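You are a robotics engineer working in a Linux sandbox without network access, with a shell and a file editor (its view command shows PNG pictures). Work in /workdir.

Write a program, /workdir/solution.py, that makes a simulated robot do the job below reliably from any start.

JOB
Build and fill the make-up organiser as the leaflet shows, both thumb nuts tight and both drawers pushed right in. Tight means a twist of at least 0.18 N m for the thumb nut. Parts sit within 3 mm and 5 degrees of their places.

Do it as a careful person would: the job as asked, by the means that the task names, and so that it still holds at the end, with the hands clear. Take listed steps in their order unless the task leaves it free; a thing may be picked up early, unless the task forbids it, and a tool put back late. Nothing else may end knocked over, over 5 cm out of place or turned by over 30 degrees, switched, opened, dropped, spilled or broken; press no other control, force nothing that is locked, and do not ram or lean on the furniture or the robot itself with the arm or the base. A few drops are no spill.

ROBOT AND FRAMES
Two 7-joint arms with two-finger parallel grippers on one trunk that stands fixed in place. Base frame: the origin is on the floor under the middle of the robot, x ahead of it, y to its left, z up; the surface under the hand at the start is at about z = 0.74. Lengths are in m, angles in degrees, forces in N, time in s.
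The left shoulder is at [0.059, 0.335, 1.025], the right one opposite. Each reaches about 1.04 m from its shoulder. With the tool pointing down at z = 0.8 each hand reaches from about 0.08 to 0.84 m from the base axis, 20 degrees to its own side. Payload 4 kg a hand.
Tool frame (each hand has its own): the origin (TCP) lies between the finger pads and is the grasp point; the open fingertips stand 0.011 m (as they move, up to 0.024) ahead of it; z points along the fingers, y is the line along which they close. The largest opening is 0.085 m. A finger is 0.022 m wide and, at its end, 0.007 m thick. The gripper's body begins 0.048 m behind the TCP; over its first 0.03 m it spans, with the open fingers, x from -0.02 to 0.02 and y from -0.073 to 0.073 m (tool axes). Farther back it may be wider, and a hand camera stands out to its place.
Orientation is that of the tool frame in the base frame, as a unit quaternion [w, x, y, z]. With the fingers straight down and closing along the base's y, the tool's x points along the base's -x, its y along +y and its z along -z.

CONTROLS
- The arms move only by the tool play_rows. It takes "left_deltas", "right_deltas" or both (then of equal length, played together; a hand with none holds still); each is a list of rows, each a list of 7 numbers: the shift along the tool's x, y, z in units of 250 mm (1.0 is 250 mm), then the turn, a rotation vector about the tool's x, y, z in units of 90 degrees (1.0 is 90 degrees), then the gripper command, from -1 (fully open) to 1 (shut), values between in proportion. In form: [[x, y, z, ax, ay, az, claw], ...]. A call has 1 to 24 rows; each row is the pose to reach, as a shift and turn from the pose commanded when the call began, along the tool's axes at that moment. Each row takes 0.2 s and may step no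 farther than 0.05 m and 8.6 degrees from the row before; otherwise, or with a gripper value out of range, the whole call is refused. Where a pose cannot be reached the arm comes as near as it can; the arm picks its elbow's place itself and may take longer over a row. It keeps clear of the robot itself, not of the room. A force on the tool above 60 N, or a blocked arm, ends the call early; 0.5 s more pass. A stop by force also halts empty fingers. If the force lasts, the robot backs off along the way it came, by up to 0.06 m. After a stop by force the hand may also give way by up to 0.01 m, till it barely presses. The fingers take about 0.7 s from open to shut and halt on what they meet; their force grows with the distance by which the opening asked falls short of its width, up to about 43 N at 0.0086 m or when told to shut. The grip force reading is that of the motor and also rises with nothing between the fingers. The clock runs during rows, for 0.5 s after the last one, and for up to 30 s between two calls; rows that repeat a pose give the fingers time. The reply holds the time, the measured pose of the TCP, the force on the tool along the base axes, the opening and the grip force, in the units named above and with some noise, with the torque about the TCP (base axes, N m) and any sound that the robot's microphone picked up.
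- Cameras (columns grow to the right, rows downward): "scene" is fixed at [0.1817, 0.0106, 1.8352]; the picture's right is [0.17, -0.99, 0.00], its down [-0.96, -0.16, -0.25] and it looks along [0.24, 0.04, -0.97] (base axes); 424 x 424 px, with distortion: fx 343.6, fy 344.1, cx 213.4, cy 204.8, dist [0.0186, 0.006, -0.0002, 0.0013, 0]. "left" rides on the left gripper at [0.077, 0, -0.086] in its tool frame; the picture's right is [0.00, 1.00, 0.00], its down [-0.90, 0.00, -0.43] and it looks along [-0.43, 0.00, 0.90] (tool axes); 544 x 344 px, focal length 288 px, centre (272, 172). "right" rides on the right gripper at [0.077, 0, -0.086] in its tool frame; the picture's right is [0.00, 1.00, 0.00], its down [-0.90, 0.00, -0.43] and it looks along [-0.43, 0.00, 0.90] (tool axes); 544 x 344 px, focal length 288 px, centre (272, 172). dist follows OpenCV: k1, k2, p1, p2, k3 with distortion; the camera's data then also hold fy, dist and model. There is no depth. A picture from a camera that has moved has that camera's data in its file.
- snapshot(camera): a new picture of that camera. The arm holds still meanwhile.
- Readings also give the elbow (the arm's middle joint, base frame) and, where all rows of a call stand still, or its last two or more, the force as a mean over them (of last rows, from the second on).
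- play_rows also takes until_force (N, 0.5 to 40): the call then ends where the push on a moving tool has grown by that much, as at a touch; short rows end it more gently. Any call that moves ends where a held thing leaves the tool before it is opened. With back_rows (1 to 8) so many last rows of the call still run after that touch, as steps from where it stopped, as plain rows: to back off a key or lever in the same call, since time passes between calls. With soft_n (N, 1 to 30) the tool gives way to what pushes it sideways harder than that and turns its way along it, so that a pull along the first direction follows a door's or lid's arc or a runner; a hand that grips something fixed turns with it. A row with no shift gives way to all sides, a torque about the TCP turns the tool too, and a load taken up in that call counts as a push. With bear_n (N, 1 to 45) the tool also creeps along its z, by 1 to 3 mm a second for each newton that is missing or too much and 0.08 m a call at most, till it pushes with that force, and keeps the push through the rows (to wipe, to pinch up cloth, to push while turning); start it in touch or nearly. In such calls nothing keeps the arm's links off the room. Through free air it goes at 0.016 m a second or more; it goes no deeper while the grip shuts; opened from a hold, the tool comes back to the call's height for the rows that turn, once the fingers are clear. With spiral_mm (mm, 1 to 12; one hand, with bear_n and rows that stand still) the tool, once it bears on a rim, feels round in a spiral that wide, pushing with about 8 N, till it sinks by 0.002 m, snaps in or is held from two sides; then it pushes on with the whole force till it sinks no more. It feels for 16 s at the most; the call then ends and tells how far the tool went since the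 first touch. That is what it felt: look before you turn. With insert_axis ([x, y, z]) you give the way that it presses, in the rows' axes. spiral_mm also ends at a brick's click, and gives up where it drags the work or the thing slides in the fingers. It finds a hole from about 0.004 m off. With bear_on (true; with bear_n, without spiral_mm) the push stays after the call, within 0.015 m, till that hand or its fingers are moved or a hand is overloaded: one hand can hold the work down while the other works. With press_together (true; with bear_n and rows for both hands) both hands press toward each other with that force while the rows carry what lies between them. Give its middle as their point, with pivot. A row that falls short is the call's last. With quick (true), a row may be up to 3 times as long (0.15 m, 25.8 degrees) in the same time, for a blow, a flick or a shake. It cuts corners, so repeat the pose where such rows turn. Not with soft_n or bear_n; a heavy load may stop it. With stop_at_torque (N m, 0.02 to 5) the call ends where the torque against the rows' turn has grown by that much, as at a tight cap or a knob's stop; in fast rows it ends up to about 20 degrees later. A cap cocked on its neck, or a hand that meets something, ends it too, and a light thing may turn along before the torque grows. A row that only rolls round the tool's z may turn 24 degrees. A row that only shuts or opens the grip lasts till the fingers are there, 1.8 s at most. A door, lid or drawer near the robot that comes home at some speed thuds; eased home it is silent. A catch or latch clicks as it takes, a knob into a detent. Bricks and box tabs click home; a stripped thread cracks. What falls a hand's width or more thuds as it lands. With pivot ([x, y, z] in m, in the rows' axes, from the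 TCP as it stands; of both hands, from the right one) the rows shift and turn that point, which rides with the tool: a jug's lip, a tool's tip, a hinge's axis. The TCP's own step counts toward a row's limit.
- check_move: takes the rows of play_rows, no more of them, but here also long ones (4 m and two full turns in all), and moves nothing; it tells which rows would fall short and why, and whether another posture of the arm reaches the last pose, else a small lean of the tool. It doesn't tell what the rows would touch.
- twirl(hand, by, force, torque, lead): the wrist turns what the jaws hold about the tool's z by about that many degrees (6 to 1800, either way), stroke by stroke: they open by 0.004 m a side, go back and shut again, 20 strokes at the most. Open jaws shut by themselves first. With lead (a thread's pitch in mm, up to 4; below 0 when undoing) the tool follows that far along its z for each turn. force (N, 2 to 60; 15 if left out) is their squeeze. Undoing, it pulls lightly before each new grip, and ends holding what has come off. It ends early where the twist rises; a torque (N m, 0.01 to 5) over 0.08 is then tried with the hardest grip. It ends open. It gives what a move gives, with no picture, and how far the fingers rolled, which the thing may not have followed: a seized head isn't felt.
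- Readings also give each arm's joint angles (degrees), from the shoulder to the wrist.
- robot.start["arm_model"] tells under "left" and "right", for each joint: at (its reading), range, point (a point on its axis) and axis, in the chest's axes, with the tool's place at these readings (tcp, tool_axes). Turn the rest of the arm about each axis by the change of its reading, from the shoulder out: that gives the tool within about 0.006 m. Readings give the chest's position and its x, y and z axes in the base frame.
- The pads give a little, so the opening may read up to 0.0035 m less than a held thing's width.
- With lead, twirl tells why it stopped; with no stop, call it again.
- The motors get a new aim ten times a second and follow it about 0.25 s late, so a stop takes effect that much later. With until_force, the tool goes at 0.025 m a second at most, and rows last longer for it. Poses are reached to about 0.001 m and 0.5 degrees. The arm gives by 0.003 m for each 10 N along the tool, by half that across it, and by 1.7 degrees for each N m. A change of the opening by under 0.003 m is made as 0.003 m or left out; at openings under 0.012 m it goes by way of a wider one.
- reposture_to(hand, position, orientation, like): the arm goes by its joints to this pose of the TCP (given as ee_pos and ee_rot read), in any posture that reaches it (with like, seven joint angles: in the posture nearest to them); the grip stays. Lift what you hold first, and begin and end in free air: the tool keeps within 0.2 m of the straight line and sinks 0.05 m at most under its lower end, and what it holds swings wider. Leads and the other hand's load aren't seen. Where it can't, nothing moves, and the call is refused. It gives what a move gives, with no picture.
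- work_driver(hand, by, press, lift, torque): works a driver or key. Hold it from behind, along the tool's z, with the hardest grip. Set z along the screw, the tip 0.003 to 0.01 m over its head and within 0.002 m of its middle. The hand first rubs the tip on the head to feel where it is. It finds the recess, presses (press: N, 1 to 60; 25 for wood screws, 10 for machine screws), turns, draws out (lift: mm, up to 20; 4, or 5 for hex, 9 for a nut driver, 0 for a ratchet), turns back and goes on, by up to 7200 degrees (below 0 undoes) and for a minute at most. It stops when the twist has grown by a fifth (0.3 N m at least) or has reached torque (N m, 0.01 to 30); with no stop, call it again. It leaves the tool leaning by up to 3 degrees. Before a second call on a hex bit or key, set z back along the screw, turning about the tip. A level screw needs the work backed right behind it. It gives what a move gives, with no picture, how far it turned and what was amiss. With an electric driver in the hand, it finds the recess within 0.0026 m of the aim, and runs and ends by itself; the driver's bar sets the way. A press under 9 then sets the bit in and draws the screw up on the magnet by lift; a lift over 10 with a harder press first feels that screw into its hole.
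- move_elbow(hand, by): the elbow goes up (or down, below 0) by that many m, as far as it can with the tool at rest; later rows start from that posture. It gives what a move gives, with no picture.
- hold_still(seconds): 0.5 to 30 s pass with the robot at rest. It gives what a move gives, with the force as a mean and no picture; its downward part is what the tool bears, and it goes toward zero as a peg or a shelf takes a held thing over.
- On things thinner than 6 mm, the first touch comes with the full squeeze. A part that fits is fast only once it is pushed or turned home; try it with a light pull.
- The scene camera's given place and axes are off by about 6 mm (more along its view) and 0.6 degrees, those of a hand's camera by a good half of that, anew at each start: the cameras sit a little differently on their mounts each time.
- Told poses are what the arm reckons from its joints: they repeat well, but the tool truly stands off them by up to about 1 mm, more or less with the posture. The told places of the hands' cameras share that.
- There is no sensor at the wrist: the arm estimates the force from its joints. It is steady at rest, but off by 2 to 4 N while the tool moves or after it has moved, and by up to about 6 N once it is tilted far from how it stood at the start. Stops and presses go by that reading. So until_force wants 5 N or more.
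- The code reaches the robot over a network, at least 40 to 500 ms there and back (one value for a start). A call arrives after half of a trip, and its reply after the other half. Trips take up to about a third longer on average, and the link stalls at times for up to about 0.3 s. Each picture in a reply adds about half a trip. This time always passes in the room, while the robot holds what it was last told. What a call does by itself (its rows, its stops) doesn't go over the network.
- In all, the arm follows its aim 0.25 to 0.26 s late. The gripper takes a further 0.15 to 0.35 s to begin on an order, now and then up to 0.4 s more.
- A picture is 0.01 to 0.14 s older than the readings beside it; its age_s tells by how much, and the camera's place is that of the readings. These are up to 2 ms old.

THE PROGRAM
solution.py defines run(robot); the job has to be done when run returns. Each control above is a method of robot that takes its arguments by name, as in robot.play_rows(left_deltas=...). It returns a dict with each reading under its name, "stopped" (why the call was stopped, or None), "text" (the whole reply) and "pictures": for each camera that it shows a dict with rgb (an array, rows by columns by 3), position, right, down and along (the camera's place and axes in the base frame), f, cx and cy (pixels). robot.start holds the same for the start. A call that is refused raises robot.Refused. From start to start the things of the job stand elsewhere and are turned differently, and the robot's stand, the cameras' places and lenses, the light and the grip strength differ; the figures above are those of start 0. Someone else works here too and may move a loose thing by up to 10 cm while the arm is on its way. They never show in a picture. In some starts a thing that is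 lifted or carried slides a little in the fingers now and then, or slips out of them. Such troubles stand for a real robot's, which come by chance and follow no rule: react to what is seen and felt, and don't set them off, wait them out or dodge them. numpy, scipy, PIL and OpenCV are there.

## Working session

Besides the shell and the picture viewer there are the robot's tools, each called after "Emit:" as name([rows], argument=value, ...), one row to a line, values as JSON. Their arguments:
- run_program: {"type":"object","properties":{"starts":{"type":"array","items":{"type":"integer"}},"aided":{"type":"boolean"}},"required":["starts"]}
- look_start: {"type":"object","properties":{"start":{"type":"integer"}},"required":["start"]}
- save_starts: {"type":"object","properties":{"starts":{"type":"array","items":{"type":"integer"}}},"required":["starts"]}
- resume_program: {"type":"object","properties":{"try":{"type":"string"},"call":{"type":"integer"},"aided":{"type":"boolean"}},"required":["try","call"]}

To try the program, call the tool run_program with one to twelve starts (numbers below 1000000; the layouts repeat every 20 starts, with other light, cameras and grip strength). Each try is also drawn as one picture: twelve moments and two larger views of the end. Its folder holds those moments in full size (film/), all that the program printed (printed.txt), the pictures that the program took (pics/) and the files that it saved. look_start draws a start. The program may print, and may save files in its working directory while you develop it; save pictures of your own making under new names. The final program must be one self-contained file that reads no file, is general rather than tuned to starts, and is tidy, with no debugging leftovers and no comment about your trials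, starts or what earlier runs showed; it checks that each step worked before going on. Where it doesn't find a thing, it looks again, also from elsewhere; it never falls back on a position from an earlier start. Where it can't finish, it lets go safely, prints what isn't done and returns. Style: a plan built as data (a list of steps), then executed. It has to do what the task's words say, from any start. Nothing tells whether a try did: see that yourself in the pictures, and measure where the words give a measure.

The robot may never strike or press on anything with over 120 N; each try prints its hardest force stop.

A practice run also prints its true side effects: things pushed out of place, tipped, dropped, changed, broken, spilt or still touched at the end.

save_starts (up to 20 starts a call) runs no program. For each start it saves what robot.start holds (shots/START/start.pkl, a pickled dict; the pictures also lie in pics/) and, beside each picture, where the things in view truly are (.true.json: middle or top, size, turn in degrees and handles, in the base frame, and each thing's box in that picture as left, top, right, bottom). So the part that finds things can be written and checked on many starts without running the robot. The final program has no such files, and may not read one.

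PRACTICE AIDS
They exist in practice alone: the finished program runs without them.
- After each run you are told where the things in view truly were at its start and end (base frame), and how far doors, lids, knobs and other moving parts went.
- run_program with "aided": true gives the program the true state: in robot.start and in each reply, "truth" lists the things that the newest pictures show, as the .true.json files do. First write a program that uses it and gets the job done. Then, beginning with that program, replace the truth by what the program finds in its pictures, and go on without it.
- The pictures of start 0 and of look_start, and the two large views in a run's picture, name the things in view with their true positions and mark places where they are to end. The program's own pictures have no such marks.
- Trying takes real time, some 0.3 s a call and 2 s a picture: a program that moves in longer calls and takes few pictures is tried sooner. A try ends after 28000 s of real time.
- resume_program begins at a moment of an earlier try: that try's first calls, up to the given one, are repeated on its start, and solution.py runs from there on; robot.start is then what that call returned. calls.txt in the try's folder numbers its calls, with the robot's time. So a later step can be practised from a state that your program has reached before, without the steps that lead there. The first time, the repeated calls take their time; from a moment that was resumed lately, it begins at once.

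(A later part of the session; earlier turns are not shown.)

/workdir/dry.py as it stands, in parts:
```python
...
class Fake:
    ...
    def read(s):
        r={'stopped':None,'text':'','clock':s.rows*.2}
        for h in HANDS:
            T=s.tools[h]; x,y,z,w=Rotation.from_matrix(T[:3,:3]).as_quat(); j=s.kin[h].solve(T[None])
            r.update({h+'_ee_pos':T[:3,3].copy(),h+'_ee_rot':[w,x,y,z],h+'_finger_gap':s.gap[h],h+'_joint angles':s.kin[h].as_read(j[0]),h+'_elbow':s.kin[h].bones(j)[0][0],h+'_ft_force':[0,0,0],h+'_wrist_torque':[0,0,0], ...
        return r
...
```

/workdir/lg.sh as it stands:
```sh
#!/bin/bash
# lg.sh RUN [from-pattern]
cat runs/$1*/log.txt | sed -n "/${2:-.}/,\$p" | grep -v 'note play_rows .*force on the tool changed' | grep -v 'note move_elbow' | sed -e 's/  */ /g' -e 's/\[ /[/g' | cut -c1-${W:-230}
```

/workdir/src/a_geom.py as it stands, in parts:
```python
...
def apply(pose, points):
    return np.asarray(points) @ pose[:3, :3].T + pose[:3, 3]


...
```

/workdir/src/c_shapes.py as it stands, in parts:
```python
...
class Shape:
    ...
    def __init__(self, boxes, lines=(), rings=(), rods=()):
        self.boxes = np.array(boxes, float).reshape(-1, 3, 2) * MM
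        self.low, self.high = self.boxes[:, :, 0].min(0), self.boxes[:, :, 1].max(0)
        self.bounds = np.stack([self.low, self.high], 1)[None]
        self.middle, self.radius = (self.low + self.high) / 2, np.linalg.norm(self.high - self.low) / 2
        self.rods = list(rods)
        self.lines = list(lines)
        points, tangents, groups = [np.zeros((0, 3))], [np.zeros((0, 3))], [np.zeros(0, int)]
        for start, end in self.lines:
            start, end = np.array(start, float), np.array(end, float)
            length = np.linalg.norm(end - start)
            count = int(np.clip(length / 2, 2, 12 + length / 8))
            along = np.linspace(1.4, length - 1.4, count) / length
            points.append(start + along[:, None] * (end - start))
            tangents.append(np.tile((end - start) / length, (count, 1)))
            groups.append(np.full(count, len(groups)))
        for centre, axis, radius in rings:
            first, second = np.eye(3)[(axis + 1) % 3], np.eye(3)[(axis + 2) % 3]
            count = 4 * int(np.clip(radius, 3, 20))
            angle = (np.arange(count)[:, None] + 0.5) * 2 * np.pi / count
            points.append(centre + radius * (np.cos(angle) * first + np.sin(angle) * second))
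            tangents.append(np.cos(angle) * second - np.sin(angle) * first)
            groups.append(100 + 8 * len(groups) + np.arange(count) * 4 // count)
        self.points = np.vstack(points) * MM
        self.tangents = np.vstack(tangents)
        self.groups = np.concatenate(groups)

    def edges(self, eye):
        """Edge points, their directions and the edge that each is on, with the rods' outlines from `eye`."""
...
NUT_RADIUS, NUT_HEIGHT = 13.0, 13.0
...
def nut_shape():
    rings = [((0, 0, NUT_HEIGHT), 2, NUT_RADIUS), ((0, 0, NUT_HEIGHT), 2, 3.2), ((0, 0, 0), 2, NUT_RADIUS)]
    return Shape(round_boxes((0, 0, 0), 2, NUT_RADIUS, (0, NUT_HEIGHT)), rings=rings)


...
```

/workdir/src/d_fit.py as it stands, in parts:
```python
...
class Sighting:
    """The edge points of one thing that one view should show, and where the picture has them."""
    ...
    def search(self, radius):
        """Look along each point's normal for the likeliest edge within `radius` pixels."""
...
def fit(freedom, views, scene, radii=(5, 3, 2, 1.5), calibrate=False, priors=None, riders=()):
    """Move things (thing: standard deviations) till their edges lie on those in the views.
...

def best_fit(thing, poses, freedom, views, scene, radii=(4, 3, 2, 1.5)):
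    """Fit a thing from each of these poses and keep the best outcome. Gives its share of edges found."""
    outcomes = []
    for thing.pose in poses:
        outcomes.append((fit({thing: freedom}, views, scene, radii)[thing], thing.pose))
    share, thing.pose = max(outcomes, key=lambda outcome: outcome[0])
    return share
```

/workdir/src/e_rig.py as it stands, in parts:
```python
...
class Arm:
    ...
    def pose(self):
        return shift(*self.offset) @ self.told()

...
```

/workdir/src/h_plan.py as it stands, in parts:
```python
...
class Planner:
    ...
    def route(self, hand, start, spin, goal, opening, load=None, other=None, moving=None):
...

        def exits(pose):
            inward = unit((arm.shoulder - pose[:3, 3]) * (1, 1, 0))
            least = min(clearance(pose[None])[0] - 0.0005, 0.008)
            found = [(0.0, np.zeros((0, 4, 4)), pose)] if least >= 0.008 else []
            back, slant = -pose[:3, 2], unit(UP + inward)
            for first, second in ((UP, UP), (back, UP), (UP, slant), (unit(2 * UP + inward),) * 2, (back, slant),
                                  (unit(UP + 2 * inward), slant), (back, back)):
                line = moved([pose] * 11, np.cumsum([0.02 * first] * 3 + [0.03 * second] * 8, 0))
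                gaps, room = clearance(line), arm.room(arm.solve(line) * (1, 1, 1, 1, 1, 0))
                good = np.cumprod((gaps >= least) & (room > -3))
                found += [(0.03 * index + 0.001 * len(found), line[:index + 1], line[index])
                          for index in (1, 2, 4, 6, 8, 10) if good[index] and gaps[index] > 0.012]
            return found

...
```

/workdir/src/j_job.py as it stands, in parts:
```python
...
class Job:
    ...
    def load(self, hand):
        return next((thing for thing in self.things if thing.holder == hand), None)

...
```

```bash
cd /workdir; W=330 ./lg.sh 017 | grep -v 'note twirl' | head -60
```

```text
308| == checkpoint thumb nut 1 clock 573.6 real 0
312| refit nut 0.85 [0.47 0.02 0. -0. 0. -0. ]
316| refit nut 0.81 [0.25 -0.06 0.01 0. -0. -0. ]
317| grasp left nut err [0.12 -0.16 0.74 -0.02 -0.18 -0.19] gap 0.0257 26 [0. 0. 26.83 166.3 68.88 0. ]
320| measure nut ['left'] [0.69] held [0.1 -0.3 0.72 0. -0.23 -0. ] base [0. 0. 0. 0. -0. 0.] 0.0257
320| == checkpoint held thumb nut 1 clock 592.6 real 6
325| measure nut ['right', 'left'] [0.71 0.83] held [-0.55 -0.16 1.64 -0.11 -1.21 -0. ] base [0.97 0.89 -0.39 -0. -0.2 0.18] 0.0257
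326| advance [0. 0. 30.] [0.53 -0.09 29.82 0.26 -0.09 -0.12] [0.4, 0.8, 0.7]
329| measure nut ['right', 'left'] [0.7 0.82] held [-0.52 -0.18 1.68 -0.13 -1.38 -0. ] base [-0.15 0.04 0.12 0. -0.12 -0.03] 0.0257
330| advance [0. 0. 16.] [-0.19 -0.13 15.81 0.16 0.18 -0.09] [-0.4, 1.3, -0.2]
333| measure nut ['right', 'left'] [0.78 0.81] held [-0.53 -0.2 1.74 -0.16 -1.42 -0. ] base [0.2 0.03 0.13 -0.02 -0.05 -0.01] 0.0257
334| advance [0. 0. 5.] stopped [-0.76 -0.59 10.35 -0.07 -0.18 -0.09] [-1.9, 1.2, -0.6]
335| spiral [-0.84 -0.68 3.54 0.22 -0.2 -4.09] [-0.7, -0.3, 5.9]
336| == checkpoint on stud clock 639.3 real 35
339| twirl None ['chest position: [0.0, -0.0001, 1.0249]', 'chest axes: [[1.0, 0.0, 0.0], [0.0, 1.0, 0.0], [0.0, 0.0, 1.0]]', 'fingers rolled: 720.0', 'strokes: 5'] [-32.5, 44.9, -59.5, 115.0, 51.1, 51.4, 170.8]
341| inspect thumb nut 1 0.79 [-0.49 -0.2 4.17 -0.25 0.18 15. ]
343| twirl None ['chest position: [0.0, -0.0001, 1.0249]', 'chest axes: [[1.0, 0.0, 0.0], [0.0, 1.0, 0.0], [0.0, 0.0, 1.0]]', 'fingers rolled: 720.0', 'strokes: 5'] [-33.1, 45.5, -61.4, 115.5, 53.2, 52.6, 168.3]
345| inspect thumb nut 1 0.86 [-0.27 0.26 1.79 1.51 -1.23 0. ]
347| twirl None ['chest position: [0.0, -0.0001, 1.0249]', 'chest axes: [[1.0, 0.0, 0.0], [0.0, 1.0, 0.0], [0.0, 0.0, 1.0]]', 'fingers rolled: 720.0', 'strokes: 5'] [-33.7, 46.4, -62.7, 114.6, 52.9, 54.4, 169.0]
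349| inspect thumb nut 1 0.85 [-0.37 -0.15 0.43 0.6 -1.93 -0. ]
351| twirl the twist at the wrist rose to the torque asked for ['chest axes: [[1.0, 0.0, 0.0], [0.0, 1.0, 0.0], [0.0, 0.0, 1.0]]', 'fingers rolled: 21.0', 'strokes: 2', 'stopped: the twist at the wrist rose to the torque asked for'] [-11.6, 31.2, -24.7, 115.2, 20.6, 38.0, 48.2]
353| inspect thumb nut 1 0.84 [-0.12 0.4 0.44 1.51 0.83 0. ]
356| inspect thumb nut 1 0.76 [-0.12 0.04 0.83 0.95 2.04 -0.01]
356| == checkpoint thumb nut 2 clock 849.1 real 155
361| refit nut 0.75 [0.47 -0.46 0. 0. 0. -0. ]
365| refit nut 0.74 [0.11 -0.26 0. -0. 0. -0. ]
366| grasp left nut err [-0.01 0.3 -0.69 0.03 -0.14 -0.04] gap 0.0257 26 [0. 0. 26.83 180. -0. 0. ]
369| measure nut ['left'] [0.68] held [1.03 -0.25 -0.48 0.12 -4.91 -0. ] base [-0. 0. 0. -0. -0. 0.] 0.0257
369| == checkpoint held thumb nut 2 clock 871.3 real 164
374| measure nut ['right', 'left'] [0.68 0.89] held [1.26 -0.29 -0.7 0.15 -5.83 -0. ] base [0.34 -0.43 0.04 0.03 0.04 -0.03] 0.0257
375| advance [0. 0. 30.] [-0.48 -0.17 29.65 0.13 0.24 -0.16] [0.3, 0.7, 0.3]
378| measure nut ['right', 'left'] [0.58 0.88] held [1. -0.35 -0.39 0.1 -5.62 -0.01] base [-0.2 0.18 0.31 0.06 0.02 -0.16] 0.0257
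379| advance [0. 0. 16.] [-0.31 0.05 15.21 -0.03 0.03 -0.01] [0.5, 1.2, -0.4]
382| measure nut ['right', 'left'] [0.7 0.85] held [0.98 -0.29 -0.32 0.16 -5.78 0. ] base [-0.1 -0.01 0.15 0.05 0.03 0.03] 0.0257
383| advance [0. 0. 5.] stopped [-1.03 0.53 5.79 -0.05 0.24 0.04] [1.0, 0.3, -0.4]
384| == checkpoint on stud clock 897.1 real 177
387| twirl None ['chest position: [0.0, -0.0001, 1.0249]', 'chest axes: [[1.0, 0.0, 0.0], [0.0, 1.0, 0.0], [0.0, 0.0, 1.0]]', 'fingers rolled: 720.0', 'strokes: 6'] [25.3, 49.3, -19.1, 75.3, 17.8, 57.7, 40.1]
389| inspect thumb nut 2 0.78 [0.4 -0.08 5.11 -0.2 0.62 15. ]
391| twirl None ['chest position: [0.0, -0.0001, 1.0249]', 'chest axes: [[1.0, 0.0, 0.0], [0.0, 1.0, 0.0], [0.0, 0.0, 1.0]]', 'fingers rolled: 720.0', 'strokes: 6'] [26.4, 49.3, -17.2, 74.6, 16.1, 58.2, 41.5]
393| inspect thumb nut 2 0.75 [-0.27 0.65 2.3 1.88 1.7 -0.01]
395| twirl None ['chest position: [0.0, -0.0001, 1.0249]', 'chest axes: [[1.0, 0.0, 0.0], [0.0, 1.0, 0.0], [0.0, 0.0, 1.0]]', 'fingers rolled: 720.0', 'strokes: 6'] [26.3, 49.0, -16.9, 75.3, 15.5, 57.2, 42.0]
397| inspect thumb nut 2 0.75 [-0.24 0.22 1.22 0.58 2.89 -0. ]
399| twirl the twist at the wrist rose to the torque asked for ['chest axes: [[1.0, 0.0, 0.0], [0.0, 1.0, 0.0], [0.0, 0.0, 1.0]]', 'fingers rolled: 2.0', 'strokes: 2', 'stopped: the twist at the wrist rose to the torque asked for'] [25.7, 49.8, -19.0, 73.9, 17.5, 59.3, 49.5]
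401| inspect thumb nut 2 0.83 [0.07 0.21 1.02 0.99 1.79 -0. ]
404| inspect thumb nut 2 0.78 [0.25 0.62 0.96 2.04 0.15 -0. ]
404| == checkpoint drawer 1 clock 1107.8 real 303
409| refit drawer 0.29 [0.01 -0.41 0.02 0. -0. 1.73]
409| Traceback (most recent call last):
 File "solution.py", line 1981, in run
 try: script(job)
 ~~~~~~^^^^^
 File "solution.py", line 1987, in script
 job.seated['deck'].pose=at(*PLAN[6].seat); _script(job)
 ~~~~~~~^^^^^
 File "solution.py", line 1977, in script
 checkpoint(job, step.name); job.do(step)
 ~~~~~~^^^^^^
 File "solution.py", line 1707, in do
 self.pick(hand, thing, grip)
 ~~~~~~~~~^^^^^^^^^^^^^^^^^^^
```

```bash
cd /workdir; python vw.py 017 365:nut:4:14 369:nut:4:14 382:nut:4:14 381:nut:6:14 320:nut:4:14 333:nut:4:14 332:nut:6:14 401b:nut:4:14
```

```text
(no output)
```

View /workdir/tmp/m.png

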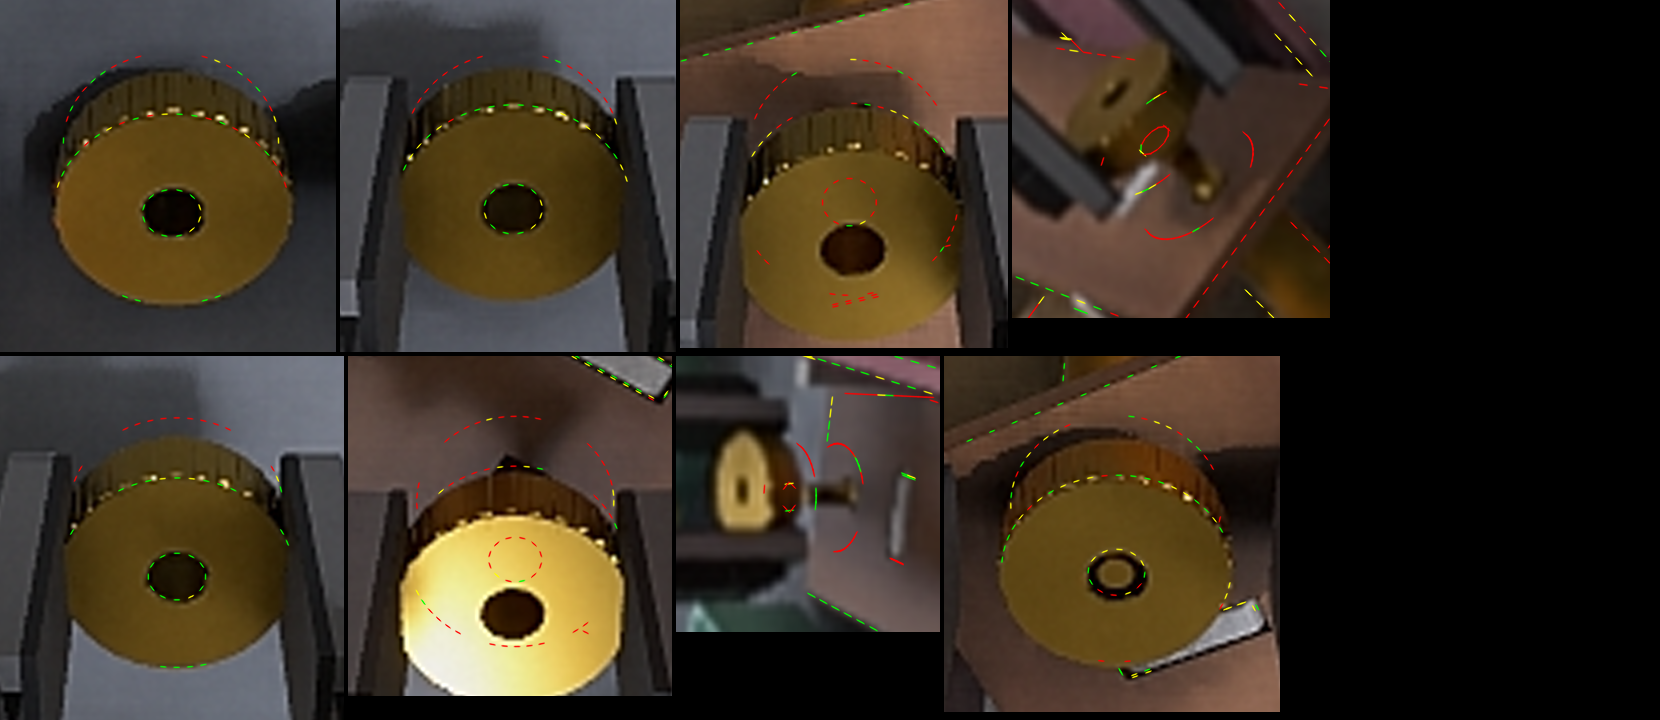

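```bash
cd /workdir; python - <<'E'
p='src/c_shapes.py'; s=open(p).read()
s=s.replace("((0, 0, 0), 2, NUT_RADIUS)]","((0, 0, 4), 2, NUT_RADIUS)]")
open(p,'w').write(s)

p='src/d_fit.py'; s=open(p).read()
i=s.index("def best_fit(")
s=s[:i]+'''def best_fit(thing, poses, freedom, views, scene, radii=(4, 3, 2, 1.5), riders=()):
    """Fit a thing from each of these poses and keep the best outcome; the first has a head start. Gives its share."""
    outcomes = []
    for thing.pose in poses:
        share = fit({thing: freedom}, views, scene, radii, riders=riders)[thing]
        outcomes.append((share + 0.06 * (not outcomes), share, thing.pose))
    _, share, thing.pose = max(outcomes, key=lambda outcome: outcome[0])
    return share


def seems_gone(thing, view, scene):
    """Whether a view should show a thing plainly but has few of its edges."""
    sighting = Sighting(thing, view, scene)
    if len(sighting.points) < 0.3 * len(thing.shape.points) or sighting.local[:, 2].mean() > 0.55:
        return False
    sighting.search(2.5)
    return (sighting.strength > 0).mean() < 0.25
'''
open(p,'w').write(s)

p='src/h_plan.py'; s=open(p).read()
s=s.replace('''            found = [(0.0, np.zeros((0, 4, 4)), pose)] if least >= 0.008 else []
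''','''            found = [(lowness(pose), np.zeros((0, 4, 4)), pose)] if least >= 0.008 else []
''')
s=s.replace('''                found += [(0.03 * index + 0.001 * len(found), line[:index + 1], line[index])
''','''                found += [(0.03 * index + 0.001 * len(found) + lowness(line[index]), line[:index + 1], line[index])
''')
s=s.replace('''        def exits(pose):
''','''        def lowness(pose):
            """A cost for crossing the table so low that a thing that was moved meanwhile could be in the way."""
            lowest = apply(pose @ load.pose, load.shape.corners)[:, 2].min() if load else np.inf
            crossing = np.linalg.norm((goal - start)[:2, 3]) > 0.1
            return 0.2 * (crossing and min(lowest, pose[2, 3] - 0.025) < self.level + 0.105)

        def exits(pose):
''')
open(p,'w').write(s)
p='src/c_shapes.py'; s=open(p).read()
s=s.replace('''        self.middle, self.radius''','''        self.corners = np.array(list(product(*self.bounds[0])))
        self.middle, self.radius''')
open(p,'w').write(s)
E
python vw.py 017 356b 361b 373b 408b 409b; sed -n '/^40[4-9]/p' runs/017_start0/calls.log | cut -c1-150
```

```text
405 1110.5 play_rows left {'left_deltas': 1} p[531.2, -3.2, 877.8] F[0.6, -0.6, 0.0] M[0.39, 0.17, 0.03] g0.0317/0.1 q[25, 46, -20, 71, 16, 66, 50]  
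406 1115.7 play_rows left {'left_deltas': 20} p[444.5, 293.2, 894.1] F[-0.8, -0.4, 1.6] M[0.24, 0.0, -0.03] g0.0317/0.2 q[10, 26, 2, 104, 5, 57, -4]  
407 1119.1 play_rows left {'left_deltas': 13} p[350.8, 453.2, 823.6] F[-0.3, 0.2, -0.1] M[0.27, 0.03, -0.06] g0.0317/0.1 q[3, 32, 26, 118, -8, 46, -49
408 1120.5 hold_still None {'seconds': 0.5}  
```

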